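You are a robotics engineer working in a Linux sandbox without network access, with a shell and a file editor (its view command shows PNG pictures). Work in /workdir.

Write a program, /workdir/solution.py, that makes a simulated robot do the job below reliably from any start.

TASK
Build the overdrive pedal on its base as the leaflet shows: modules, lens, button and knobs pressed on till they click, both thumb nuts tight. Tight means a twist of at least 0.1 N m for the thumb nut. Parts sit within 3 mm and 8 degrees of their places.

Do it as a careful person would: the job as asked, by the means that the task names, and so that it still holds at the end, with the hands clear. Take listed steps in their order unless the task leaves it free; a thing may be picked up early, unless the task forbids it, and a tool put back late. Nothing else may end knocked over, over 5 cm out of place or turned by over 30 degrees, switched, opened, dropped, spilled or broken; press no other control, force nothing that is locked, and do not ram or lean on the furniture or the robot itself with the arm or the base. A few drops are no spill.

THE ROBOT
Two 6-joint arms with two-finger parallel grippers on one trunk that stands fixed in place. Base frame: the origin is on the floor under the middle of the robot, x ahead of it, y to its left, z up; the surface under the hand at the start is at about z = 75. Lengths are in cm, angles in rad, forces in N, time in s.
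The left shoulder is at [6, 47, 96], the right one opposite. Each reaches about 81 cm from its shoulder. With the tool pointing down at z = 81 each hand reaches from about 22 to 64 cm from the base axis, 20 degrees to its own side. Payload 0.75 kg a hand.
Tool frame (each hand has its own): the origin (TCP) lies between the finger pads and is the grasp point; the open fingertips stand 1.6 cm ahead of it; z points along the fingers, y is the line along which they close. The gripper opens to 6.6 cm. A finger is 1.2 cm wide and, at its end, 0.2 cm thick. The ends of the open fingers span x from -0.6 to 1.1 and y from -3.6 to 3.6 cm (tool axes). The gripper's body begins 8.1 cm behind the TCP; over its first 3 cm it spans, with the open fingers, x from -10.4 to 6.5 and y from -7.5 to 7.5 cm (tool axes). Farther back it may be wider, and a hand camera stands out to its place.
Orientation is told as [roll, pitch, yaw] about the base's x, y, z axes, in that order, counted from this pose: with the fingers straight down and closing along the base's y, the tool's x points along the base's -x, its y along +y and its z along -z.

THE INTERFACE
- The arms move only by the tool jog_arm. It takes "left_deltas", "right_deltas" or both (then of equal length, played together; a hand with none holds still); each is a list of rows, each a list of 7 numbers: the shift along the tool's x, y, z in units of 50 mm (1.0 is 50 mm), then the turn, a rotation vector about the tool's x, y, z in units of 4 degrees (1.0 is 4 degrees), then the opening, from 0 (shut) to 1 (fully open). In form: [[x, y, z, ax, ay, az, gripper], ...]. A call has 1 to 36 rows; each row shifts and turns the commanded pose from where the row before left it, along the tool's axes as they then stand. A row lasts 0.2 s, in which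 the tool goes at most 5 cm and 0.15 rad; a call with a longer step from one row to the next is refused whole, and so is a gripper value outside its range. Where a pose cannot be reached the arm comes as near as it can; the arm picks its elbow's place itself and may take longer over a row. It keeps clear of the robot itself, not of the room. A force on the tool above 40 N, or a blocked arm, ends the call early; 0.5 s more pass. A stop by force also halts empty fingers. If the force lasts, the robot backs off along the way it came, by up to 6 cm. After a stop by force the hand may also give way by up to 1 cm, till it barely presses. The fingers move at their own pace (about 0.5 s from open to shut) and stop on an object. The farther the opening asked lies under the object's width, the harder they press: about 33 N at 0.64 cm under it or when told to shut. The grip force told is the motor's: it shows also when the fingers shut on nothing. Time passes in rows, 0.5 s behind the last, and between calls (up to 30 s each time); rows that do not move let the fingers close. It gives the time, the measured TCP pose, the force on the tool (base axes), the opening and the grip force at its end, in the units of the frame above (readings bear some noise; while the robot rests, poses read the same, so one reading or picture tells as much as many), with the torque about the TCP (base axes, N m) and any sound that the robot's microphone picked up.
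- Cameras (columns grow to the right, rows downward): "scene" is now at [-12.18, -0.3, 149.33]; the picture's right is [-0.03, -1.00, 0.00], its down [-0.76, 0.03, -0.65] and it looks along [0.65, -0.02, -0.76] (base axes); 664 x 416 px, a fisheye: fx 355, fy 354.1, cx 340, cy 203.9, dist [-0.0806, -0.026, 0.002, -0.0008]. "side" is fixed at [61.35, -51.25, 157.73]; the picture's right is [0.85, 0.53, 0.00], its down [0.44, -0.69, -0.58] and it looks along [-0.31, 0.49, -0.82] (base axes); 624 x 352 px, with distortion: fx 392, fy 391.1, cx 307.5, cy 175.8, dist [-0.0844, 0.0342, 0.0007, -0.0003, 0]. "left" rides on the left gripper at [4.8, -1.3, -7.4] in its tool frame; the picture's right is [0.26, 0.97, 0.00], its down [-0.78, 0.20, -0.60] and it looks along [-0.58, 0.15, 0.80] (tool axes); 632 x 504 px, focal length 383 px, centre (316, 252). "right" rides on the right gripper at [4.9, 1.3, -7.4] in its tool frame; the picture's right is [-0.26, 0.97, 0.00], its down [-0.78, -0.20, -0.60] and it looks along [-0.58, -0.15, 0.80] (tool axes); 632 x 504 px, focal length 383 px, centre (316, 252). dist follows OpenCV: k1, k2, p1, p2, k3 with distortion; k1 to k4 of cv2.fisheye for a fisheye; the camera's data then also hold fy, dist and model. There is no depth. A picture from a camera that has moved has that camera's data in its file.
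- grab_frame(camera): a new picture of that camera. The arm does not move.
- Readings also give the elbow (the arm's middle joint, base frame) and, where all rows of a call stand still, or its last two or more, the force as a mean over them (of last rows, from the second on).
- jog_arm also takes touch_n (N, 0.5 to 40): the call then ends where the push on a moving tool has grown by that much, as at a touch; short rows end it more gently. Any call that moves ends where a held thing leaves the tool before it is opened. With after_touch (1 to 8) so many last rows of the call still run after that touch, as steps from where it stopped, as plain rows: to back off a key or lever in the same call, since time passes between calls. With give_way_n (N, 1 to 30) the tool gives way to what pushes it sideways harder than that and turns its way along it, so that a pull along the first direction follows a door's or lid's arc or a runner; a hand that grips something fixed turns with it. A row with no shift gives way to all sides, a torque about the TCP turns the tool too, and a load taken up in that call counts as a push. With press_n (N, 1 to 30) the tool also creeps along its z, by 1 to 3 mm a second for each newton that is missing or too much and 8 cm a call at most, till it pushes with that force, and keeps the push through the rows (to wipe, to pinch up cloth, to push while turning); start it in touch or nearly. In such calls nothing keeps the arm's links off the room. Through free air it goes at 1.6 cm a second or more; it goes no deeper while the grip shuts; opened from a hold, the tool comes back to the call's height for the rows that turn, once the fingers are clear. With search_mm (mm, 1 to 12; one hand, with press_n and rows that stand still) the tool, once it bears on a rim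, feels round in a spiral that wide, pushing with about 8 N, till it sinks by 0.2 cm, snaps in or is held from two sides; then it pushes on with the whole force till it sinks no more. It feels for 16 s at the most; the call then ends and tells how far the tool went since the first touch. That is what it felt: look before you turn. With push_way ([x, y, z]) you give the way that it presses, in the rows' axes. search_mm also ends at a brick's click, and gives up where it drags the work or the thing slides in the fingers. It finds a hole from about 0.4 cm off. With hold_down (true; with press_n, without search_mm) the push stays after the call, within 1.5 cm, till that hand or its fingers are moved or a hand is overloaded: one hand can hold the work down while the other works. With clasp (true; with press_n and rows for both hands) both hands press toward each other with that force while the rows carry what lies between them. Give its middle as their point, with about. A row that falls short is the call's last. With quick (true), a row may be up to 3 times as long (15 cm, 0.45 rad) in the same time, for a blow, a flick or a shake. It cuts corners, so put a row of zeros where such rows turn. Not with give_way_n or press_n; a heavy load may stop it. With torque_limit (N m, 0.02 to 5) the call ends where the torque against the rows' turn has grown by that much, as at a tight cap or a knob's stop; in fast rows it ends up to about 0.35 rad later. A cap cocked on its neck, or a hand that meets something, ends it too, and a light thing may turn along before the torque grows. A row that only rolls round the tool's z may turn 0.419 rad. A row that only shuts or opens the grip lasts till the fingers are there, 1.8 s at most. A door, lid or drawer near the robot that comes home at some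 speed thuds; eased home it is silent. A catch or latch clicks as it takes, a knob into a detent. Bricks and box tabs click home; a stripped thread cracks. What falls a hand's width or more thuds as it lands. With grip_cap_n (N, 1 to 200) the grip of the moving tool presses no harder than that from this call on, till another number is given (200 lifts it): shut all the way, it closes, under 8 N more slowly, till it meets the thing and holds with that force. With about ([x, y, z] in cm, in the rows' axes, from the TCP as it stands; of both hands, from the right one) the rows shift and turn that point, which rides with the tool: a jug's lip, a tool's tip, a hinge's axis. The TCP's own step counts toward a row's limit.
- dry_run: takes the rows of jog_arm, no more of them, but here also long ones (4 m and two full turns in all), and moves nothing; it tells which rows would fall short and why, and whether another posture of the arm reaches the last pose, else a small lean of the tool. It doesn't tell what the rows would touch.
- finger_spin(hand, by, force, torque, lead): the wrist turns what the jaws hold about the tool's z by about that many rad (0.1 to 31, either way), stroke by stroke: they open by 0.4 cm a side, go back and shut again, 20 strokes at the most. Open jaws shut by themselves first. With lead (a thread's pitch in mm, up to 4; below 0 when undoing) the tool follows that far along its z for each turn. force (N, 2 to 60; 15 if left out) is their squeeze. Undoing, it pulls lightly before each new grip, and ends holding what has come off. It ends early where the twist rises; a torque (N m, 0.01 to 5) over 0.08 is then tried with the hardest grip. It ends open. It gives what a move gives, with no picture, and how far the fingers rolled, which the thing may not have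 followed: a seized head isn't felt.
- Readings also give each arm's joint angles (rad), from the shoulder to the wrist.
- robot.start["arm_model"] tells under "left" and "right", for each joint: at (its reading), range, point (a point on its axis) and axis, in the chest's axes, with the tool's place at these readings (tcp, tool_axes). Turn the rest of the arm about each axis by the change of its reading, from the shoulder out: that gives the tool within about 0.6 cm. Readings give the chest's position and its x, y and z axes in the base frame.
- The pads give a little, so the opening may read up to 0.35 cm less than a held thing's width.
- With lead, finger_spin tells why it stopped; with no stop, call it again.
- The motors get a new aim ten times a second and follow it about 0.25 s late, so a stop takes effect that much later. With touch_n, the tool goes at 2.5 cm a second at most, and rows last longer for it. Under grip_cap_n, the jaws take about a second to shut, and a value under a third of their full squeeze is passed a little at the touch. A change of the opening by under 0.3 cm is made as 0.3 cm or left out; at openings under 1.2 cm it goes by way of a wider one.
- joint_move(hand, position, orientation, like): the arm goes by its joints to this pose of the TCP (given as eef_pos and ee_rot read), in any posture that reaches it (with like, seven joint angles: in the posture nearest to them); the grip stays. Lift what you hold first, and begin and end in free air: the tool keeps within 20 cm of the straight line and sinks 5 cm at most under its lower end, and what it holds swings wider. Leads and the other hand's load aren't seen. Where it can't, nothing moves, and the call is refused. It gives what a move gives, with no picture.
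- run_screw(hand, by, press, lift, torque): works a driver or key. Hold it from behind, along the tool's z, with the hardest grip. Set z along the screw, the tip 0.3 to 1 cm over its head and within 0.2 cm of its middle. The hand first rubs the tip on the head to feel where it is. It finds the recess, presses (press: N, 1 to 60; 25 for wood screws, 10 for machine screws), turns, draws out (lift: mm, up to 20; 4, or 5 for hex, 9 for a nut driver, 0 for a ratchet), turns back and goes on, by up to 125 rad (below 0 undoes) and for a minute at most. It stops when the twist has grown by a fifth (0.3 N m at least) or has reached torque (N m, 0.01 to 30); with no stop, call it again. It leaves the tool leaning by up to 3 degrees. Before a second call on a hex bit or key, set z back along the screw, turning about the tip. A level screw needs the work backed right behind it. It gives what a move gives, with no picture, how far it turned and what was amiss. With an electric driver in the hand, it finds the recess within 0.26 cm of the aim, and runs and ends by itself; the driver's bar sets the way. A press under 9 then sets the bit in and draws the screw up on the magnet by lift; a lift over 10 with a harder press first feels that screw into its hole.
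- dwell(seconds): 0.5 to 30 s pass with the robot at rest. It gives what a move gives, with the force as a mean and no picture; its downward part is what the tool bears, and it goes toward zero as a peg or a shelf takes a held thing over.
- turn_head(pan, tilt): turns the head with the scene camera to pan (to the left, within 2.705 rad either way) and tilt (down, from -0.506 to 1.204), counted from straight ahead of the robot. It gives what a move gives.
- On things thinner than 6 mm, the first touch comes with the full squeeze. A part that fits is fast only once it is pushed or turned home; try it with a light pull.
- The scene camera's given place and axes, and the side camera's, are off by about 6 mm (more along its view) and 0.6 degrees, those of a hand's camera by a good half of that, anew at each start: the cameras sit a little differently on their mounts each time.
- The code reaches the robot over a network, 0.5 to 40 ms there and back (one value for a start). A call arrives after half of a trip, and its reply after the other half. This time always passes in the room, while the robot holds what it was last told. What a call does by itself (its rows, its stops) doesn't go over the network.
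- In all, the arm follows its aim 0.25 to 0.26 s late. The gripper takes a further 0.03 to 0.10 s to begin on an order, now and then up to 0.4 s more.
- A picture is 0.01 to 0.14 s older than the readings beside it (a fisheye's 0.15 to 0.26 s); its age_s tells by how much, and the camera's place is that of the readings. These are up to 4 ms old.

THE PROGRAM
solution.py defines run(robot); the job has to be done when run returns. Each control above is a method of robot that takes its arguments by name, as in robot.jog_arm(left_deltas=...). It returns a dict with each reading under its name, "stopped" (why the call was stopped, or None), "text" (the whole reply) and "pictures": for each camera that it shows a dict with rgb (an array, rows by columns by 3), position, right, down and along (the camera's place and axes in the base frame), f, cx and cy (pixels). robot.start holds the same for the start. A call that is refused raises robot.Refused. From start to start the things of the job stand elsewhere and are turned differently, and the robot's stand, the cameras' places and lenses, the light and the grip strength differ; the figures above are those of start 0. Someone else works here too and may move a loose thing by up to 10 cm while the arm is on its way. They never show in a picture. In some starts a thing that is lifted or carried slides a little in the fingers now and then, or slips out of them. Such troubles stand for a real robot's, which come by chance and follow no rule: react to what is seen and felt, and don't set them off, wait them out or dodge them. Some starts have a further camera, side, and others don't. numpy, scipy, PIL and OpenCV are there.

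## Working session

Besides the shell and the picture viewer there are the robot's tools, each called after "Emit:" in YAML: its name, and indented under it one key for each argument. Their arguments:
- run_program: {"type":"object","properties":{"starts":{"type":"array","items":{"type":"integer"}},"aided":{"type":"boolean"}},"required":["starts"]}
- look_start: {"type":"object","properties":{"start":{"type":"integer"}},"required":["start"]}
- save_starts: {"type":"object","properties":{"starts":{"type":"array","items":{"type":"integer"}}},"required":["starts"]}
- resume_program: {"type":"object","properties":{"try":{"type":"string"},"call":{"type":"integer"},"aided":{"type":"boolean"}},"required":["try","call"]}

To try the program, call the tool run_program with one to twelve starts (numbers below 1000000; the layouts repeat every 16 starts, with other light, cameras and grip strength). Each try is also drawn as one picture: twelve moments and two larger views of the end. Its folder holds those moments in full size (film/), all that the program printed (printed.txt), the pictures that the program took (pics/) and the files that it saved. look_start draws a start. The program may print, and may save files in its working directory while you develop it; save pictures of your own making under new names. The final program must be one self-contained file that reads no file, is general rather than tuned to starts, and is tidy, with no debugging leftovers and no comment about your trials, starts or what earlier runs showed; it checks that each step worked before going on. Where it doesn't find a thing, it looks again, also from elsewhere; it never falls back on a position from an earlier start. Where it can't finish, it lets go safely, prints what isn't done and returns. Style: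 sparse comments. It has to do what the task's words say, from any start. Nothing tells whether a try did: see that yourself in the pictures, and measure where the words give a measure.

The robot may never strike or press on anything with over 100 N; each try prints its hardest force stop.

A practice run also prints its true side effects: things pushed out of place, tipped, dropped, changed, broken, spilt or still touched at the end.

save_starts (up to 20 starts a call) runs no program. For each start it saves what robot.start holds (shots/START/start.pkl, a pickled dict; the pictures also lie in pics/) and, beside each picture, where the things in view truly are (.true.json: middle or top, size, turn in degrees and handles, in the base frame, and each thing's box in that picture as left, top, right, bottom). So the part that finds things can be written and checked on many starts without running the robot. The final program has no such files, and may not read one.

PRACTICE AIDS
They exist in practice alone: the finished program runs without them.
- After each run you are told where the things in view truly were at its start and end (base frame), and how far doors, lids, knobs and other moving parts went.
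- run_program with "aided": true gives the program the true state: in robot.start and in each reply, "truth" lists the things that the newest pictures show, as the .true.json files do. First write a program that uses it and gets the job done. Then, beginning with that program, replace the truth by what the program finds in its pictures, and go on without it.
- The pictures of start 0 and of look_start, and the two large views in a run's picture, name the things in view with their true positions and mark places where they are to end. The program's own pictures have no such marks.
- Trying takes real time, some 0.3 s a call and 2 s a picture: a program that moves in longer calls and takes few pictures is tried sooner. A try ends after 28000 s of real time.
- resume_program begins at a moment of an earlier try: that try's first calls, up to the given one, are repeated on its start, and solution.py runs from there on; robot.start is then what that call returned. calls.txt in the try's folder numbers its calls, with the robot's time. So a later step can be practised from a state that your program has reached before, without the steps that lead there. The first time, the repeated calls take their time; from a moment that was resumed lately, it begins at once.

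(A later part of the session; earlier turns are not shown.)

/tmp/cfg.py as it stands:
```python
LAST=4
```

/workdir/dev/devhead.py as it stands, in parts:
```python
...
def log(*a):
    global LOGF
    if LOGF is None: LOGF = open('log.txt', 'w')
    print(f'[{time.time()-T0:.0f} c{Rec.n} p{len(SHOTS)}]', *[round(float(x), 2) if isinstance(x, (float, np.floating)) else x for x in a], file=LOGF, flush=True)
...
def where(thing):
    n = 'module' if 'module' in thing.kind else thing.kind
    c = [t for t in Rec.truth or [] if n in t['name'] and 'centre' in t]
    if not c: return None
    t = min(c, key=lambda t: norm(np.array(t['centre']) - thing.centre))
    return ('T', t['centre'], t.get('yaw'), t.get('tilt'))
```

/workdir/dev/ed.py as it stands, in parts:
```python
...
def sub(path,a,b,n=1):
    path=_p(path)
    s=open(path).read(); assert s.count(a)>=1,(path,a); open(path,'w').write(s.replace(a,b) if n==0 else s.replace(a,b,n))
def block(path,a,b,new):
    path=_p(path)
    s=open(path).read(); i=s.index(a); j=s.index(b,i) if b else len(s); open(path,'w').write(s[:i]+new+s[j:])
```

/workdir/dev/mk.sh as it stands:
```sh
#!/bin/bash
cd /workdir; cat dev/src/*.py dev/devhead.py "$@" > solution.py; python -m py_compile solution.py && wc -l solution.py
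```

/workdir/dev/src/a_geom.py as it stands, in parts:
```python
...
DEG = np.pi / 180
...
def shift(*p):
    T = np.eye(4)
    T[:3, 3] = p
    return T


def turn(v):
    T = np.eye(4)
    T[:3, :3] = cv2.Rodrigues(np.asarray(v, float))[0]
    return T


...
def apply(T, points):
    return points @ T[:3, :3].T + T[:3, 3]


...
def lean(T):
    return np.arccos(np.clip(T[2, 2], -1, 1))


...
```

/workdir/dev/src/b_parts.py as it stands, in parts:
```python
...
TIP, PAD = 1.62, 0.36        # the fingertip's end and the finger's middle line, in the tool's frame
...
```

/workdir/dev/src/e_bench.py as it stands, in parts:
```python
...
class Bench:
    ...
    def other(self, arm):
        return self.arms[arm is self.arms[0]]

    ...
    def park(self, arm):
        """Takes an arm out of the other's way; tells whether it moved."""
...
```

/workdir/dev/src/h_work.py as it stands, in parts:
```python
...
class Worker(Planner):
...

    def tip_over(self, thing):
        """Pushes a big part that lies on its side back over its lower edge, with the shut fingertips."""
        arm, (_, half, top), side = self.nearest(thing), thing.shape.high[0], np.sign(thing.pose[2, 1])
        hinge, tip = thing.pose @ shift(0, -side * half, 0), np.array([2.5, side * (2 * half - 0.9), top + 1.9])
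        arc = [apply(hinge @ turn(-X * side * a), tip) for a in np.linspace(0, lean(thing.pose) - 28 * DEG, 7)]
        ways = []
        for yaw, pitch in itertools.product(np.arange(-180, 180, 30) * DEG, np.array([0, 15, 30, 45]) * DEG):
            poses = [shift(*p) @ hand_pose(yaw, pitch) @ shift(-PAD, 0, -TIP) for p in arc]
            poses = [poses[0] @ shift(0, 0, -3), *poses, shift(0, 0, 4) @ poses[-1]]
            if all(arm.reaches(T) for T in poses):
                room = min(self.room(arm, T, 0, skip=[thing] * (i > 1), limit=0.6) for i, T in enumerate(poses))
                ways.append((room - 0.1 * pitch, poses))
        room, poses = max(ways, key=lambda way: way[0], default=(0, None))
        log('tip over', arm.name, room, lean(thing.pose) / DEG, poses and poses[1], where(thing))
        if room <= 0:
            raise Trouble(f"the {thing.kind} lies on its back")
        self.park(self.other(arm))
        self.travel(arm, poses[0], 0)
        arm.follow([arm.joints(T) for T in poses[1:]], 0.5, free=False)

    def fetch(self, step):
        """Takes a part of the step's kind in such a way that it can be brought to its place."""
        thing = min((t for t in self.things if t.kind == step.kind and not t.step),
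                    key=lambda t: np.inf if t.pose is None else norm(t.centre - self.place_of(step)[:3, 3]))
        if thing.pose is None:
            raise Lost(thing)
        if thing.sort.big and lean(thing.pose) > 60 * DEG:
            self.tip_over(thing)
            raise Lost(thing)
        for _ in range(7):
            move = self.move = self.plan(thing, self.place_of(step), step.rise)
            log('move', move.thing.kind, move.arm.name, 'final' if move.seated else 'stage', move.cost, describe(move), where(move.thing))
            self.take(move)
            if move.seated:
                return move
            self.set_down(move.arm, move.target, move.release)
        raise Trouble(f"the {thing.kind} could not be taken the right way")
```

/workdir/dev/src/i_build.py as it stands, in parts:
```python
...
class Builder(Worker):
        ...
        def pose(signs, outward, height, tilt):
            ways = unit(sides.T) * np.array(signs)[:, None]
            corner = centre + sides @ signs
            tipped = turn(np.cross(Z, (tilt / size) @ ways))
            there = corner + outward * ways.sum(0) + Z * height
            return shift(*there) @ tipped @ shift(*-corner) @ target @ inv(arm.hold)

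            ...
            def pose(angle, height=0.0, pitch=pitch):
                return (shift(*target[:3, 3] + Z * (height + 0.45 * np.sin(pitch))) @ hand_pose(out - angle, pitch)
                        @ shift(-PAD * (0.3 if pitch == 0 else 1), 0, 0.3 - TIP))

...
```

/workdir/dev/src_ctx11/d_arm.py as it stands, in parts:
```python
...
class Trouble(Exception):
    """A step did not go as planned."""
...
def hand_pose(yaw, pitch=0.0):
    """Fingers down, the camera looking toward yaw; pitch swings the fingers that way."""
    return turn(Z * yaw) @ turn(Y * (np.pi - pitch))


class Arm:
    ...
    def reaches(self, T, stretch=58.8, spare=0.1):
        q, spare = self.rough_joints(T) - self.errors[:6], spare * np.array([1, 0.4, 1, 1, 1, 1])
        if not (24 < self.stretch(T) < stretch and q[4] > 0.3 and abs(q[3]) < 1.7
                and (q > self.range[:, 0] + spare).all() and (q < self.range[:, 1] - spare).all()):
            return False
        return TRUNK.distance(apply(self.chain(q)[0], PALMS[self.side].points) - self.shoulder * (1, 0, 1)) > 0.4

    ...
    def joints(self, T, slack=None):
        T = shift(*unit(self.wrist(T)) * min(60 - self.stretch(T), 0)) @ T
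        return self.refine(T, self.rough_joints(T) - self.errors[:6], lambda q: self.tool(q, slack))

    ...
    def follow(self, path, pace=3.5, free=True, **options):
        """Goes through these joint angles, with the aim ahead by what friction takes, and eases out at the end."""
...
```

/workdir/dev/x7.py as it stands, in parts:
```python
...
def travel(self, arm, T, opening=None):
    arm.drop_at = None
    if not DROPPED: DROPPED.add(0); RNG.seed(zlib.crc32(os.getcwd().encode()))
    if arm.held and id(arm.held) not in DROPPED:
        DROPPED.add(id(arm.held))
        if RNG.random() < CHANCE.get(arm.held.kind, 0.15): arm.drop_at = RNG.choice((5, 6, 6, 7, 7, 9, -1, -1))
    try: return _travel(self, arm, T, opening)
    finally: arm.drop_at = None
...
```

```bash
cd /workdir; cat dev/x8.py; cat dev/x1.py; cat dev/devhead.py; cat dev/go.sh; W=220 dev/L 045_start105 | grep -n -E "tip over|TROUBLE|DROP|tumbled|found|move" | head -30
```

```text
INSPECT, SEEN = (), []
_run, _carry, _ready = run, Builder.carry_out, Builder.get_ready
def carry_out(self, step):
    _carry(self, step); i = STEPS.index(step) + 1
    if i in INSPECT and i not in SEEN: SEEN.append(i); log('INSPECT'); self.inspect()
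    checkpoint(self, str(i), done=i)
def get_ready(self):
    _ready(self); checkpoint(self, '0')
Builder.carry_out, Builder.get_ready = carry_out, get_ready
@guarded
def run(robot):
    if 'RESUME' not in globals():
        del STEPS[LAST:]
        return _run(Rec(robot))
    b, e = restore(RESUME, robot)
    for step in STEPS[e.get('done', 0):LAST]:
        b.persist(lambda: b.carry_out(step), 12)
import random, zlib
_travel, DROPPED, RNG = Bench.travel, set(), random.Random()
def travel(self, arm, T, opening=None):
    if arm.held and arm.held.kind == BIG and not DROPPED:
        DROPPED.add(0); RNG.seed(zlib.crc32(os.getcwd().encode())); thing = arm.held
        way = gap(T, arm.tool())[:3] * (1, 1, 0); d = RNG.uniform(*SPAN)
        _travel(self, arm, shift(*unit(way) * d + Z * 0.3) @ T)
        log('INJECT drop', thing.kind, d, thing.centre)
        arm.held = None; arm.grip(min(arm.width + 1.2, 6.6)); arm.grip(0)
        raise Lost(thing)
    return _travel(self, arm, T, opening)
Bench.travel = travel
BIG, SPAN = 'board', (0.3, 6)
INSPECT, SEEN = (), []
_run, _carry, _ready = run, Builder.carry_out, Builder.get_ready
def carry_out(self, step):
    _carry(self, step); i = STEPS.index(step) + 1
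    if i in INSPECT and i not in SEEN: SEEN.append(i); log('INSPECT'); self.inspect()
    checkpoint(self, str(i), done=i)
def get_ready(self):
    _ready(self); checkpoint(self, '0')
Builder.carry_out, Builder.get_ready = carry_out, get_ready
@guarded
def run(robot):
    if 'RESUME' not in globals():
        del STEPS[LAST:]
        return _run(Rec(robot))
    b, e = restore(RESUME, robot)
    for step in STEPS[e.get('done', 0):LAST]:
        b.persist(lambda: b.carry_out(step), 12)


# ==== DEV
import pickle, time, traceback, os
np.set_printoptions(precision=2, suppress=True, linewidth=200)
LOGF = None
SHOTS = []
MOVES = []
T0 = time.time()
def log(*a):
    global LOGF
    if LOGF is None: LOGF = open('log.txt', 'w')
    print(f'[{time.time()-T0:.0f} c{Rec.n} p{len(SHOTS)}]', *[round(float(x), 2) if isinstance(x, (float, np.floating)) else x for x in a], file=LOGF, flush=True)
class Rec:
    n = 0; truth = None
    def __init__(s, r): s.r = r; s.start = r.start; s.Refused = r.Refused; Rec.truth = r.start.get('truth')
    def __getattr__(s, k):
        if k.startswith('__') or k == 'r': raise AttributeError(k)
        def f(**kw):
            o = getattr(s.r, k)(**kw); Rec.n += 1
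            if o.get('truth'): Rec.truth = o['truth']
            extra = [l for l in o['text'].split('\n') if not l.startswith(('clock', 'left_', 'right_', 'chest', 'head pan', 'truth', 'stops so far')) and 'joints allow' not in l]
            if k != 'grab_frame' and (o.get('stopped') or any(l.strip() for l in extra)): log('  <', k, {a: b for a, b in kw.items() if 'deltas' not in a}, o.get('stopped'), ' / '.join(extra)[:400])
            return o
        return f
_look = Bench.look
def look(self, arm, picture=None):
    v = _look(self, arm, picture)
    cv2.imwrite(f'im{len(SHOTS):04d}.png', v.rgb[..., ::-1])
    SHOTS.append(dict(arm=arm.name, q=arm.q, slack=arm.slack, width=arm.width, pose=v.pose, view=v, truth=Rec.truth, call=Rec.n, balance=v.balance, mount=arm.mount,
        other=(self.other(arm).tool(), self.other(arm).width), things=[(t.kind, t.pose) for t in self.things], held=[(a.name, a.held.kind, a.hold) for a in self.arms if a.held]))
    for s in SHOTS[:-4]:
        if 'view' in s: s['final'] = s.pop('view').pose
    return v
Bench.look = look
def dump():
    pickle.dump(MOVES, open('moves.pkl', 'wb'))
    pickle.dump([{**{k: v for k, v in s.items() if k != 'view'}, **({'final': s['view'].pose} if 'view' in s else {})} for s in SHOTS], open('shots.pkl', 'wb'))
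def describe(m):
    out=[]
    for P in (m.source, m.target):
        T=P@inv(m.hold);out.append(f'({T[0,3]:.1f},{T[1,3]:.1f}) yaw {np.arctan2(-T[1,0],-T[0,0])/DEG:.0f} pitch {-np.arcsin(T[2,0])/DEG:.0f} st {m.arm.stretch(T):.1f}')
    return ' -> '.join(out)+f' w {m.width} open {m.opening:.1f} hold {m.hold[:3,3].round(2)}'
VERBOSE=False
import sys, types, io
def _named():
    d={('s',k):v for k,v in SHAPES.items()};d.update({('k',k):v for k,v in KINDS.items()});d.update({('o',k):v.oriented for k,v in KINDS.items()});d.update({('p',i):v for i,v in enumerate(STEPS)});d.update({('g',k):globals()[k] for k in('BASE','RAILS','PEG','PLATE','NEST','TRUNK')});return d
class _P(pickle.Pickler):
    def persistent_id(s,o):
        if isinstance(o,Rec): return ('r',0)
        if isinstance(o,(View,Fit,Stop)): return ('n',getattr(o,'seated',None))
        if isinstance(o,type) and o.__name__ in globals() and globals()[o.__name__] is o: return ('c',o.__name__)
        if isinstance(o,(Shape,Kind,Step)):
            for k,v in _named().items():
                if v is o: return k
def checkpoint(b,name,**extra):
    _P(open(f'ck_{name}.pkl','wb')).dump((Rec.n,b,extra));log('CHECKPOINT',name,'call',Rec.n);dump()
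def restore(path,robot):
    rec=Rec(robot)
    class U(pickle.Unpickler):
        def persistent_load(s,k): return rec if k[0]=='r' else types.SimpleNamespace(seated=k[1]) if k[0]=='n' else globals()[k[1]] if k[0]=='c' else _named()[tuple(k)]
    Rec.n,b,extra=U(open(path,'rb')).load();b.__class__=globals().get('Builder',Worker)
    for t in b.things:
        if 'sort' not in t.__dict__:
            t.sort=KINDS.get(t.kind);t.step=None
            if t.fitted: t.step=min((s for s in STEPS if s.kind==t.kind),key=lambda s:norm(b.place_of(s)[:3,3]-t.pose[:3,3]));t.pose=b.place_of(t.step)
    if 'failed' not in b.__dict__: b.failed=[];b.trying=None;b.things.append(Thing('trunk',shift(*b.arms[0].shoulder*(1,0,1)),TRUNK))
    for a in b.arms:
        a.popped = False
        if 'gain' not in a.__dict__: a.gain=0.5;a.clicked=False;a.clasp=a.width
    return b,extra
def truth(*names):
    return [(t['name'][-12:],t['centre'],t.get('yaw'),t.get('tilt'),t.get('foot_top_z')) for t in Rec.truth or [] if any(n in t['name'] for n in names)]
def guarded(f):
    def run(robot):
        global T0; T0 = time.time()
        try: f(robot)
        except Exception: log(traceback.format_exc()); print(traceback.format_exc()[-400:])
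        dump(); import resource; print(round(time.time() - T0), 's; cpu', round(time.process_time()), 'MB', resource.getrusage(0).ru_maxrss // 1000)
    return run
NAMES = dict(battery='battery', board='board', cover='cover', nut='nut', lens='lens', button='button', knob='knob')
def where(thing):
    n = 'module' if 'module' in thing.kind else thing.kind
    c = [t for t in Rec.truth or [] if n in t['name'] and 'centre' in t]
    if not c: return None
    t = min(c, key=lambda t: norm(np.array(t['centre']) - thing.centre))
    return ('T', t['centre'], t.get('yaw'), t.get('tilt'))
#!/bin/bash
# go.sh LAST [run ck] [tail]
cd /workdir; echo "LAST=$1" > /tmp/cfg.py
if [ -n "$2" ]; then d=$(ls -d runs/$2* | tail -1); echo "RESUME='/workdir/$d/ck_$3.pkl'" >> /tmp/cfg.py; grep "CHECKPOINT $3 " $d/log.txt; echo $d; fi
dev/mk.sh /tmp/cfg.py ${4:-dev/x1.py}
6:[432 c98 p45] move long spacer left final 0.0 (47.0,28.8) yaw -15 pitch 0 st 44.8 -> (43.8,24.3) yaw -30 pitch 0 st 44.2 w 1.2 open 2.4 hold [0.36 0. 0.97] ('T', [45.8, 28.9, 76.8], 158.0, 0)
13:[482 c114 p50] locate [0.69 0. ] [49. 0.] 0.78 [275. 268.] moved [-0.45 0.33 1.31] hold [ 0.32 -0.08 -0.67 -0.05 -0.09 -0. ]
15:[486 c117 p52] locate [0.69 0. ] [49. 0.] 0.78 [265. 264.] moved [ 0.12 -0.27 0.19] hold [ 0.05 0. -0.11 -0.01 -0.02 -0. ]
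16:[496 c120 p54] locate [0.73 0. ] [49. 0.] 0.78 [243. 251.] moved [-0.23 -0.21 -0.17] hold [ 0.05 0. 0.01 -0. -0.17 0. ]
29:[567 c135 p56] locate [0.66 0. ] [40. 0.] 0.75 [154. 199.] moved [-0.22 0.24 -0.3 ] hold [-0. 0.03 -0. 0.01 -0. 0. ]
34:[573 c139 p58] move long spacer left final 0.0 (36.6,41.7) yaw -15 pitch 0 st 31.1 -> (43.7,5.1) yaw -60 pitch 0 st 56.4 w 1.2 open 2.4 hold [0.36 0. 0.97] ('T', [35.5, 41.8, 76.8], 108.0, 0)
41:[605 c155 p63] locate [0.72 0.44] [53. 4.] 0.77 [211. 280.] moved [ 0.42 -0.38 0.99] hold [ 0.07 -0.06 -0.15 0.07 0.05 0. ]
43:[609 c158 p65] locate [0.73 0.39] [53. 3.] 0.77 [203. 281.] moved [0.04 0.3 0.02] hold [ 0.01 -0.01 -0. 0.01 -0.12 0. ]
44:[617 c161 p67] locate [0.71 0.45] [53. 3.] 0.8 [186. 251.] moved [-0.05 -0.11 -0.37] hold [-0.01 0. -0.01 0.01 -0.05 0. ]
51:[636 c168 p69] locate [0.64 0. ] [42. 0.] 0.73 [199. 94.] moved [-0.17 0.11 0.16] hold [ 0.02 -0.02 -0.02 0. 0.08 0. ]
56:[645 c172 p71] move battery right stage 3.35 (39.2,-15.9) yaw 83 pitch 1 st 45.3 -> (38.2,-1.5) yaw -0 pitch 0 st 55.8 w 2.6 open 3.8 hold [0.21 0. 1.17] ('T', [38.4, -16.1, 76.7], 83.0, 0)
64:[681 c189 p75] move battery left final 0.28 (38.0,-1.5) yaw -0 pitch 7 st 56.7 -> (43.5,14.9) yaw -90 pitch 7 st 47.8 w 2.6 open 3.8 hold [0.24 0. 1.35] ('T', [37.2, -1.5, 76.7], 0.0, 0)
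71:[717 c210 p80] locate [0.78 0.71] [239. 122.] 0.76 [193. 328.] moved [-0.16 0.48 0.7 ] hold [ 0.31 -0.1 -0.61 0.07 -0.28 0.01]
73:[720 c213 p82] locate [0.78 0.71] [238. 118.] 0.76 [192. 322.] moved [ 0.31 -0.33 0.41] hold [-0.01 -0.01 0. -0. -0.05 0. ]
74:[723 c216 p84] locate [0.78 0.75] [239. 119.] 0.76 [193. 323.] moved [-0.06 0.05 0.12] hold [ 0.07 0.01 -0.09 -0.01 0. -0.02]
77:[733 c220 p86] locate [0.79 0.68] [187. 112.] 0.76 [211. 316.] moved [-0.09 0.28 -0.47] hold [ 0.16 -0.01 -0.12 -0.01 0.47 0.05]
80:[738 c223 p88] locate [0.79 0.7 ] [214. 98.] 0.76 [208. 316.] moved [ 0.17 -0.18 0.64] hold [ 0.12 0.01 -0.16 -0. 0.14 0.13]
85:[743 c227 p90] move board left final 0.17 (53.1,14.5) yaw -30 pitch 7 st 54.9 -> (43.7,14.4) yaw -30 pitch 7 st 47.5 w 0.6 open 1.8 hold [0.82 0.35 2.93] ('T', [52.0, 15.0, 78.8], -90.0, 0)
92:[766 c241 p93] TROUBLE the board went missing 
101:[885 c253 p98] tip over left 0.35 124.36 [[ 0.35 0.87 -0.35 49.66]
105:[915 c255 p98] TROUBLE the board went missing 
114:[960 c265 p103] tip over left 0.6 66.49 [[ 1. 0. -0. 45.53]
118:[985 c268 p103] TROUBLE the board went missing 
127:[1054 c296 p117] tip over left 0.6 66.72 [[ 1. 0. -0. 45.53]
131:[1076 c298 p117] TROUBLE the board went missing 
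140:[1179 c348 p142] tip over left 0.6 66.81 [[ 1. 0. -0. 45.55]
144:[1205 c351 p142] TROUBLE the board went missing 
153:[1314 c401 p167] tip over left 0.6 67.0 [[ 1. 0. -0. 45.55]
157:[1341 c404 p167] TROUBLE the board went missing 
166:[1443 c454 p192] tip over left 0.6 67.4 [[ 1. 0. -0. 45.55]
```

```bash
cd /workdir; cat dev/src/f_find.py; cat dev/off.py
```

```text
# ---------------------------------------------------------------- finding the parts

# spots to look at: ahead of the pedal, out to the arm's side, and the camera's heading
TOURS = [[(-12, 3, 30), (-8, 14, 0), (-8, 25, 10), (-8, 37, 0), (5, 38, 0), (5, 30, 40), (5, 22, 0), (6, 12, 50),
          (3, 25, 90)],
         [(-17, 2, 60), (-17, 14, 30), (-17, 26, 0), (-14, 40, -30), (0, 44, -40), (11, 36, -50), (12, 26, 70),
          (12, 14, -30), (10, 3, 30), (0, 4, 70), (-3, 14, -60)]]


class Chart:
    """Top views of the bench: how much the pictures agree that a colour lies at some height over each spot."""
    CELL = 0.2

    def __init__(self, bench, views, height, names, hiding=()):
        self.frame = bench.base.pose @ turn(Z * np.pi / 2)
        xs, ys = np.arange(-24, 18, self.CELL), np.arange(-52, 52, self.CELL)
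        self.grid = np.stack(np.meshgrid(xs, ys, [0], indexing="ij"), -1)[:, :, 0]
        self.points = apply(self.frame, self.grid)
        self.points[..., 2] = bench.surface(self.points) + height
        self.weight, sums = 0, dict.fromkeys(names, 0)
        for view in views:
            small, back = view.cut((0, 0), view.size, 2), inv(view.pose)
            P = np.float32(apply(back, self.points))
            uv = small.pixel(P)
            weight = sample(small.map("clear"), uv) * ((uv > 1) & (uv < small.size - 2)).all(-1) * (P[..., 2] > 4)
            for thing in hiding:
                some, inner = weight > 0, inv(thing.pose)
                weight[some] *= ~thing.shape.hides(apply(inner, view.pose[:3, 3]), apply(inner, self.points[some]))
            weight *= (20 / np.maximum(norm(P, axis=-1), 20)) ** 3
            self.weight = self.weight + weight
            sums = {name: total + weight * sample(small.map(name), uv) for name, total in sums.items()}
        self.votes = {name: total / (self.weight + 0.1) for name, total in sums.items()}

    def peaks(self, name, length, width, least, most):
        """Spots and headings at which a patch of this size stands out."""
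        n = int((length / 2 + 1.2) / self.CELL)
        u, v = np.mgrid[-n:n + 1, -n:n + 1] * self.CELL
        yaws, scores = np.arange(0, np.pi, 0.8 / length if length > 3 else 4), []
        for yaw in yaws:
            cos, sin = np.cos(yaw), np.sin(yaw)
            out = np.maximum(abs(u * cos + v * sin) - length / 2, abs(v * cos - u * sin) - width / 2)
            body, ring = out < -0.15, (out > 0.5) & (out < 1.1)
            scores.append(cv2.filter2D(self.votes[name], -1, body / body.sum() - 0.7 * ring / ring.sum()))
        score, near = np.max(scores, axis=0), int(width / self.CELL) * 2 + 1
        spots = np.argwhere((score == cv2.dilate(score, np.ones((near, near)))) & (score > least))
        return [(self.points[i, j], heading(self.frame) + yaws[np.argmax([s[i, j] for s in scores])])
                for i, j in sorted(spots, key=lambda spot: -score[tuple(spot)])[:most]]


class Finder(Bench):
    def surface(self, points):
        """The height of what a part at these spots rests on."""
        if self.mat is None:
            return self.level(MAT) + 0 * points[..., 2]
        p = apply(inv(self.mat.pose), points)[..., :2]
        on = ((p > self.mat.shape.low[0, :2]) & (p < self.mat.shape.high[0, :2])).all(-1)
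        height, p = np.where(on, MAT, TABLE), abs(apply(inv(self.base.pose), points))
        for thing in self.fixed():
            if thing is self.base or thing.sort.big:
                x, y, z = thing.shape.high[0]
                top = z + thing.pose[2, 3] - self.level(0)
                height = np.where((p[..., 0] < x) & (p[..., 1] < y), np.maximum(height, top), height)
        return self.level(height)

    def on_mat(self, points):
        return (self.surface(points) > self.level(MAT - 0.1)).all()

    def on_pedal(self, pose):
        return (abs(inv(self.base.pose) @ pose)[:2, 3] < (12, 4)).all()

    def find_mat(self, views):
        """Measures the mat, and sets out the zone behind it that the hands keep out of."""
        chart = Chart(self, views, 0, ["mat"])
        green = chart.votes["mat"] > 0.6
        xs, ys = chart.grid[green.sum(1) * Chart.CELL > 25, 0, 0], chart.grid[0, green.sum(0) * Chart.CELL > 8, 1]
        if len(xs) < 50 or len(ys) < 100:
            raise Trouble("the mat was not made out")
        near, far, right, left = xs.min() - 0.55, xs.max() + 0.55, ys.min() - 0.55, ys.max() + 0.55
        self.mat = Thing("mat", chart.frame, Shape("wood", 50).box((near, far), (right, left), (TABLE, MAT)))
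        low, tall = ([(far + x, y, z) for x, z in side for y in (-70, 70)] for side in (
            [(0.2, TABLE), (0.2, 1.8), (25, 9.5), (25, TABLE)], [(5, TABLE), (15, 42), (30, 42), (30, TABLE)]))
        self.things += [self.mat, Thing("low clutter", chart.frame, Shape("white", 500).block(low)),
                        Thing("tall clutter", chart.frame, Shape("white", 500).block(tall)),
                        Thing("trunk", shift(*self.arms[0].shoulder * (1, 0, 1)), TRUNK)]
        self.wall = np.inf
        log('mat', near, far, right, left)

    def best_views(self, views, centre, radius, most, thing=None):
        """Cuts from those views that show a spot best."""
        probes, ranks = centre + radius * 0.7 * np.array([0 * X, X, Y, -X, -Y, Z * 0.3]), []
        for view in views:
            P = apply(inv(view.pose), probes)
            share = view.shows(P).mean()
            share = share and view.shows(P, self.in_way(view, [thing]) if radius < 5 else ()).mean()
            ranks.append(share ** 3 / max(norm(P[0]), 15) * (share > 0.4))
        return [views[i].around(centre, radius + 1.2) for i in np.argsort(ranks)[::-1][:most] if ranks[i] > 0]

    def refit(self, shape, pose, views, sigma, reach=(5, 3), thing=None):
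        """Fits one shape to several views, each of which may be a little off; gives the pose and how well it fits."""
        def place(x):
            return [inv(view.pose) @ shift(*x[6 + 3 * i:9 + 3 * i]) @ nudge(pose, x[:6])
                    for i, view in enumerate(views)]

        doubts = np.repeat([view.doubt for view in views], 3)
        fit = Fit([(view, shape) for view in views], place, np.r_[sigma, doubts], reach,
                  hiding=lambda view: self.in_way(view, [thing]))
        match = [view.scan(shape, view.pose @ T, 1)[0] for view, T in zip(views, fit.poses)]
        strain = (fit.x[6:] ** 2 / doubts ** 2).mean()
        score = np.average(np.add(fit.support, match), weights=np.add(fit.seen, 1e-6)) / 2 - 0.02 * min(strain, 5)
        return nudge(pose, fit.x[:6]), score

    def judge(self, kind, spot, views, yaw=None, reach=0.6, thing=None):
        """The best way in which a part of this kind could lie near a spot: its score and pose."""
        shape, results = kind.shape, []
        floors = set(self.surface(spot + 0.7 * np.array([X, Y, -X, -Y])))
        floors = {self.level(MAT), self.level(MAT + 1)} if kind.name == "board" else floors
        for (rest, period), floor in itertools.product(kind.rests, floors):
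            if yaw is None or rest[2, 2] < 0.5:
                yaws = np.arange(0, period - 0.01, min(0.5 / shape.radius, 0.3))
            else:
                yaws = yaw + np.add.outer([0, np.pi], np.array([-0.4, 0, 0.4]) / shape.radius).ravel()
            guesses = [slide(views[:4], shape, shift(*spot[:2], floor) @ turn(Z * a) @ rest, reach) for a in yaws]
            results += sorted(guesses, key=lambda guess: -guess[0])[:1 + (period > 4)]
        results.sort(key=lambda guess: -guess[0])
        best = -1, None
        for rough, pose in results[:4]:
            if rough > max(results[0][0] - 0.15, 0.3):
                pose, score = self.refit(shape, pose, views, [0.3, 0.3, 0.04, 0.01, 0.01, 0.15], thing=thing)
                score -= 0.04 * (pose[2, 2] < 0.5 and not kind.flips)
                best = max(best, (score, pose), key=lambda guess: guess[0])
        return best

    def tumbled(self, kind, spot, views, yaw):
        """The same for a big part that may have fallen and lie at any slant."""
        shape, small, guesses = kind.shape, [view.cut((0, 0), view.size, 2) for view in views[:4]], []
        for a, roll, up in itertools.product((yaw, yaw + np.pi), np.arange(0, 360, 20) * DEG, (0, 1.2, 2.4, 3.6)):
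            R = turn(Z * a) @ turn(X * roll)
            height = self.surface(spot) + up - 0.3 - apply(R, shape.points)[:, 2].min()
            pose = shift(*spot[:2] - apply(R, shape.corners[0].mean(0))[:2], height) @ R
            guesses.append(slide(small, shape, pose, 3))
        fits = []
        for _, pose in sorted(guesses, key=lambda guess: -guess[0])[:8]:
            for cuts, reach in ((small, (10, 6, 4)), (views, (8, 5, 3))):
                pose, score = self.refit(shape, pose, cuts, [1, 1, 1, 0.2, 0.2, 0.2], reach)
            log('   tumble', _, score, pose[:3, 3], pose[:3, 2], pose[:3, 0])
            fits.append((score, pose))
        return max(fits, key=lambda fit: fit[0])

    def on_pin(self, step, views, thing=None):
        """The best way in which a part could sit at its place, or on the way down to it: its score and pose."""
        kind, place, guesses = KINDS[step.kind], self.place_of(step), []
        centre = apply(place, kind.shape.middle) + Z * step.way / 2
        cuts = self.best_views(views, centre, kind.shape.radius + step.way / 2, 5, thing)
        if not cuts:
            return -1, None
        for up in np.arange(0, step.way + 0.2, 0.2):
            score, pose = slide(cuts[:4], kind.shape, shift(0, 0, up) @ place, 0.3, reluctance=0.1)
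            guesses.append((score - 0.1 * np.clip(up - step.halt, 0, 0.5), pose))
        sigma = [0.15, 0.15, 0.2, 0.03, 0.03, 1e-4 if kind.round else 0.03]
        return self.refit(kind.shape, max(guesses, key=lambda guess: guess[0])[1], cuts, sigma, thing=thing)[::-1]

    def seated(self, step, pose):
        place = self.place_of(step)
        halted = shift(0, 0, np.clip(pose[2, 3] - place[2, 3], 0, step.halt)) @ place
        points = SHAPES[step.kind].points
        return norm(apply(pose, points) - apply(halted, points), axis=1).max() < 0.33 + step.halt / 3

    def taken(self, point, but=()):
        return any(t not in but and t.kind not in ("mat", "low clutter") and t.pose is not None and t.holds(point, 0.25)
                   for t in self.things)

    def find(self, wanted, views):
        """Gives a pose to as many of these things as the views show."""
        vacant = [step for step in STEPS if self.step and all(t.step is not step for t in self.things)]
        for big in (True, False):
            kinds = [kind for kind in KINDS.values() if kind.big == big and any(t.kind == kind.name for t in wanted)]
            if not kinds:
                continue
            hiding = [t for t in self.things if t.kind == "cover" and t.pose is not None]
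            chart = Chart(self, views, 0.7 + big, {kind.paint for kind in kinds} | {"knots"}, hiding)
            found = []
            for kind in kinds:
                length, width = sorted(kind.size[:2], reverse=True)
                seeds = chart.peaks(kind.paint, length, width, 0.15, kind.count + 6 - 5 * big)
                if "spacer" in kind.name:
                    seeds += [(spot, yaw) for spot, yaw in chart.peaks("knots", 1.4, 1.4, 0.15, 60)
                              if not self.on_mat(spot) and all(norm(spot - p) > 0.5 for p, _ in seeds)]
                found += [(*self.on_pin(step, views), kind, step) for step in vacant if step.kind == kind.name]
                for spot, yaw in seeds:
                    cuts = self.best_views(views, spot, kind.shape.radius, 5) if big or not self.taken(spot) else []
                    if len(cuts) > 1:
                        found.append((*self.judge(kind, spot, cuts, yaw if length > 3 else None, 1.2), kind, None))
                        if big and vacant and all(f[0] < 0.8 for f in found):
                            found.append((*self.tumbled(kind, spot, cuts, yaw), kind, None))
            for score, pose, kind, step in sorted(found, key=lambda f: -f[0]):
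                thing = next((t for t in wanted if t.kind == kind.name and t.pose is None), None)
                free = score > 0 and (big or not self.taken(apply(pose, kind.shape.middle), self.fixed() * bool(step)))
                if free and (score > 0.3 or step): log('found' if thing and score > 0.62 else '  rival', kind.name, score, pose[:3, 3], pose[2, :3].round(1), 'PIN' if step else '')  # dev
                if thing and score > 0.62 and free:
                    thing.pose = pose
                    if step and not step.clicks and self.seated(step, pose):
                        thing.pose, thing.step = self.place_of(step), step

    def tour(self, arm, spots):
        views = [self.glance(arm, apply(self.base.pose, np.array([-y * arm.side, x, 0])), 26,
                             hand_pose(-arm.side * yaw * DEG, -15 * DEG)) for x, y, yaw in spots]
        return [view for view in views if view]

    def search(self, things, tours):
        """Goes on tours till these things are found."""
        views = []
        for arm, spots in tours:
            if any(thing.pose is None for thing in things):
                views += self.tour(arm, spots)
                self.find([thing for thing in things if thing.pose is None], views)

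    def seek(self, thing):
        """Looks for a part round where it last was, then all over the bench."""
        tours = [(arm, spots) for spots in TOURS for arm in self.arms]
        if thing.pose is not None:
            arm = self.nearest(thing)
            y, x = apply(inv(self.base.pose), thing.centre)[:2] * (-arm.side, 1)
            tours.sort(key=lambda tour: tour[0] is not arm)
            tours.insert(0, (arm, [(x - 5, y, 0), (x + 2, y + 5, 0), (x + 2, y - 5, 40), (x, y, 80), (x - 3, y, -40)]))
        thing.pose, thing.step, thing.sort = None, None, KINDS[thing.kind]
        self.search([thing], tours)
        if thing.pose is None:
            raise Trouble(f"a {thing.kind} was not found")

    def survey(self, views):
        for arm in sorted(self.arms, key=lambda arm: abs(arm.tool()[1, 3])):
            views += self.tour(arm, TOURS[0])
        self.find_mat(views)
        parts = [Thing(kind.name, None) for kind in KINDS.values() for _ in range(kind.count)]
        self.things += parts
        self.find(parts, views)
        self.search(parts, [(arm, spots) for spots in TOURS[::-1] for arm in self.arms])
        board = next(t for t in parts if t.kind == "board")
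        if board.pose is not None:
            self.things.append(Thing("rails", board.pose, RAILS))
        chart = Chart(self, views, 0.3, ["wood"])
        for spot, _ in chart.peaks("wood", 0.6, 0.6, 0.3, 30):
            if not self.taken(spot) and self.on_mat(spot + 1.2 * np.array([X, Y, -X, -Y])):
                self.things.append(Thing("peg", shift(*spot), PEG))
                log('peg', spot)
"offline: restore checkpoints against the current sources"
import sys;sys.path.insert(0,'/workdir/dev')
import lib
from lib import *
_src=open('/workdir/dev/devhead.py').read().replace('Bench.look = look','')
_log=lib.log
exec(_src,lib.__dict__); lib.log=_log
import __main__
class _R:
    start={}
    class Refused(Exception): pass
def ck(run,n):
    sys.modules['<run_path>']=lib
    return lib.restore(glob.glob(f'/workdir/runs/{run}*/ck_{n}.pkl')[0],_R)[0]
def quiet(): lib.log=lambda *a:0
def loud(): lib.log=_log
describe=lib.describe
```

```bash
cd /workdir/dev; cat > /tmp/e.py <<'EOF'
from ed import *
block('h_work', '    def tip_over(self, thing):', '    def fetch(self, step):', '''    def tip_over(self, thing):
        """Pushes a big part that lies on its side back over its lower edge, with the shut fingertips."""
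        (_, half, top), side, ways = thing.shape.high[0], np.sign(thing.pose[2, 1]), []
        hinge, angles = thing.pose @ shift(0, -side * half, 0), np.linspace(0, lean(thing.pose) - 28 * DEG, 7)
        for arm, x, yaw, pitch in itertools.product(self.arms, (2.5, -1.3), range(0, 360, 30), (0, 15, 30, 45, 55)):
            tip = np.array([x, side * (2 * half - 0.9), top + 1.9])
            hand = hand_pose(yaw * DEG, pitch * DEG) @ shift(-PAD, 0, -TIP)
            poses = [shift(*apply(hinge @ turn(-X * side * angle), tip)) @ hand for angle in angles]
            poses = [poses[0] @ shift(0, 0, -3), *poses, shift(0, 0, 4) @ poses[-1]]
            if all(arm.reaches(T) for T in poses):
                room = min(self.room(arm, T, 0, skip=[thing] * (i > 1), limit=0.6) for i, T in enumerate(poses))
                ways.append((room - 0.1 * pitch * DEG, arm, poses))
        room, arm, poses = max(ways, key=lambda way: way[0], default=(-1, None, None))
        log('tip over', arm and arm.name, room, lean(thing.pose) / DEG, poses and poses[1], where(thing))
        if room < -0.2:
            raise Trouble(f"the {thing.kind} lies on its back")
        self.park(self.other(arm))
        self.travel(arm, poses[0], 0)
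        arm.follow([arm.joints(T) for T in poses[1:]], 0.5, free=False)

''')
sub('h_work', 'lean(thing.pose) > 60 * DEG', 'lean(thing.pose) > 75 * DEG')
EOF
cat ed.py; PYTHONPATH=.:$PYTHONPATH python /tmp/e.py; sed -n '/def tip_over/,/for _ in range(7)/p' src/h_work.py; cat x7.py
```

```text
def _p(path): return path if '/' in path else '/workdir/dev/src/'+path+('' if path.endswith('.py') else '.py')
def sub(path,a,b,n=1):
    path=_p(path)
    s=open(path).read(); assert s.count(a)>=1,(path,a); open(path,'w').write(s.replace(a,b) if n==0 else s.replace(a,b,n))
def block(path,a,b,new):
    path=_p(path)
    s=open(path).read(); i=s.index(a); j=s.index(b,i) if b else len(s); open(path,'w').write(s[:i]+new+s[j:])
    def tip_over(self, thing):
        """Pushes a big part that lies on its side back over its lower edge, with the shut fingertips."""
        (_, half, top), side, ways = thing.shape.high[0], np.sign(thing.pose[2, 1]), []
        hinge, angles = thing.pose @ shift(0, -side * half, 0), np.linspace(0, lean(thing.pose) - 28 * DEG, 7)
        for arm, x, yaw, pitch in itertools.product(self.arms, (2.5, -1.3), range(0, 360, 30), (0, 15, 30, 45, 55)):
            tip = np.array([x, side * (2 * half - 0.9), top + 1.9])
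            hand = hand_pose(yaw * DEG, pitch * DEG) @ shift(-PAD, 0, -TIP)
            poses = [shift(*apply(hinge @ turn(-X * side * angle), tip)) @ hand for angle in angles]
            poses = [poses[0] @ shift(0, 0, -3), *poses, shift(0, 0, 4) @ poses[-1]]
            if all(arm.reaches(T) for T in poses):
                room = min(self.room(arm, T, 0, skip=[thing] * (i > 1), limit=0.6) for i, T in enumerate(poses))
                ways.append((room - 0.1 * pitch * DEG, arm, poses))
        room, arm, poses = max(ways, key=lambda way: way[0], default=(-1, None, None))
        log('tip over', arm and arm.name, room, lean(thing.pose) / DEG, poses and poses[1], where(thing))
        if room < -0.2:
            raise Trouble(f"the {thing.kind} lies on its back")
        self.park(self.other(arm))
        self.travel(arm, poses[0], 0)
        arm.follow([arm.joints(T) for T in poses[1:]], 0.5, free=False)

    def fetch(self, step):
        """Takes a part of the step's kind in such a way that it can be brought to its place."""
        thing = min((t for t in self.things if t.kind == step.kind and not t.step),
                    key=lambda t: np.inf if t.pose is None else norm(t.centre - self.place_of(step)[:3, 3]))
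        if thing.pose is None:
            raise Lost(thing)
        if thing.sort.big and lean(thing.pose) > 75 * DEG:
            self.tip_over(thing)
            raise Lost(thing)
        for _ in range(7):
INSPECT, SEEN = (), []
_run, _carry, _ready = run, Builder.carry_out, Builder.get_ready
def carry_out(self, step):
    _carry(self, step); i = STEPS.index(step) + 1
    if i in INSPECT and i not in SEEN: SEEN.append(i); log('INSPECT'); self.inspect()
    checkpoint(self, str(i), done=i)
def get_ready(self):
    _ready(self); checkpoint(self, '0')
Builder.carry_out, Builder.get_ready = carry_out, get_ready
@guarded
def run(robot):
    if 'RESUME' not in globals():
        del STEPS[LAST:]
        return _run(Rec(robot))
    b, e = restore(RESUME, robot)
    for step in STEPS[e.get('done', 0):LAST]:
        b.persist(lambda: b.carry_out(step), 12)
import random, zlib
_play, _travel, DROPPED, RNG = Arm.play, Bench.travel, set(), random.Random()
CHANCE = dict(board=0.7, cover=0.5, nut=0.35, lens=0.5, knob=0.25, button=0.4, battery=0.2)
def travel(self, arm, T, opening=None):
    arm.drop_at = None
    if not DROPPED: DROPPED.add(0); RNG.seed(zlib.crc32(os.getcwd().encode()))
    if arm.held and id(arm.held) not in DROPPED:
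        DROPPED.add(id(arm.held))
        if RNG.random() < CHANCE.get(arm.held.kind, 0.15): arm.drop_at = RNG.choice((5, 6, 6, 7, 7, 9, -1, -1))
    try: return _travel(self, arm, T, opening)
    finally: arm.drop_at = None
def play(self, poses, aim, **o):
    k = getattr(self, 'drop_at', None)
    if k and self.held:
        k = RNG.randint(5, max(len(poses) - 3, 5)) if k < 0 else k
        if len(poses) > k:
            self.drop_at, thing = None, self.held
            _play(self, poses[:k], self.refine(poses[k - 1], self.aim, lambda q: self.chain(q)[0]))
            log('INJECT drop', thing.kind, k, len(poses), thing.centre)
            self.held = None; self.grip(min(self.width + 1.2, 6.6)); self.grip(0)
            raise Lost(thing)
    return _play(self, poses, aim, **o)
Arm.play, Bench.travel = play, travel
```

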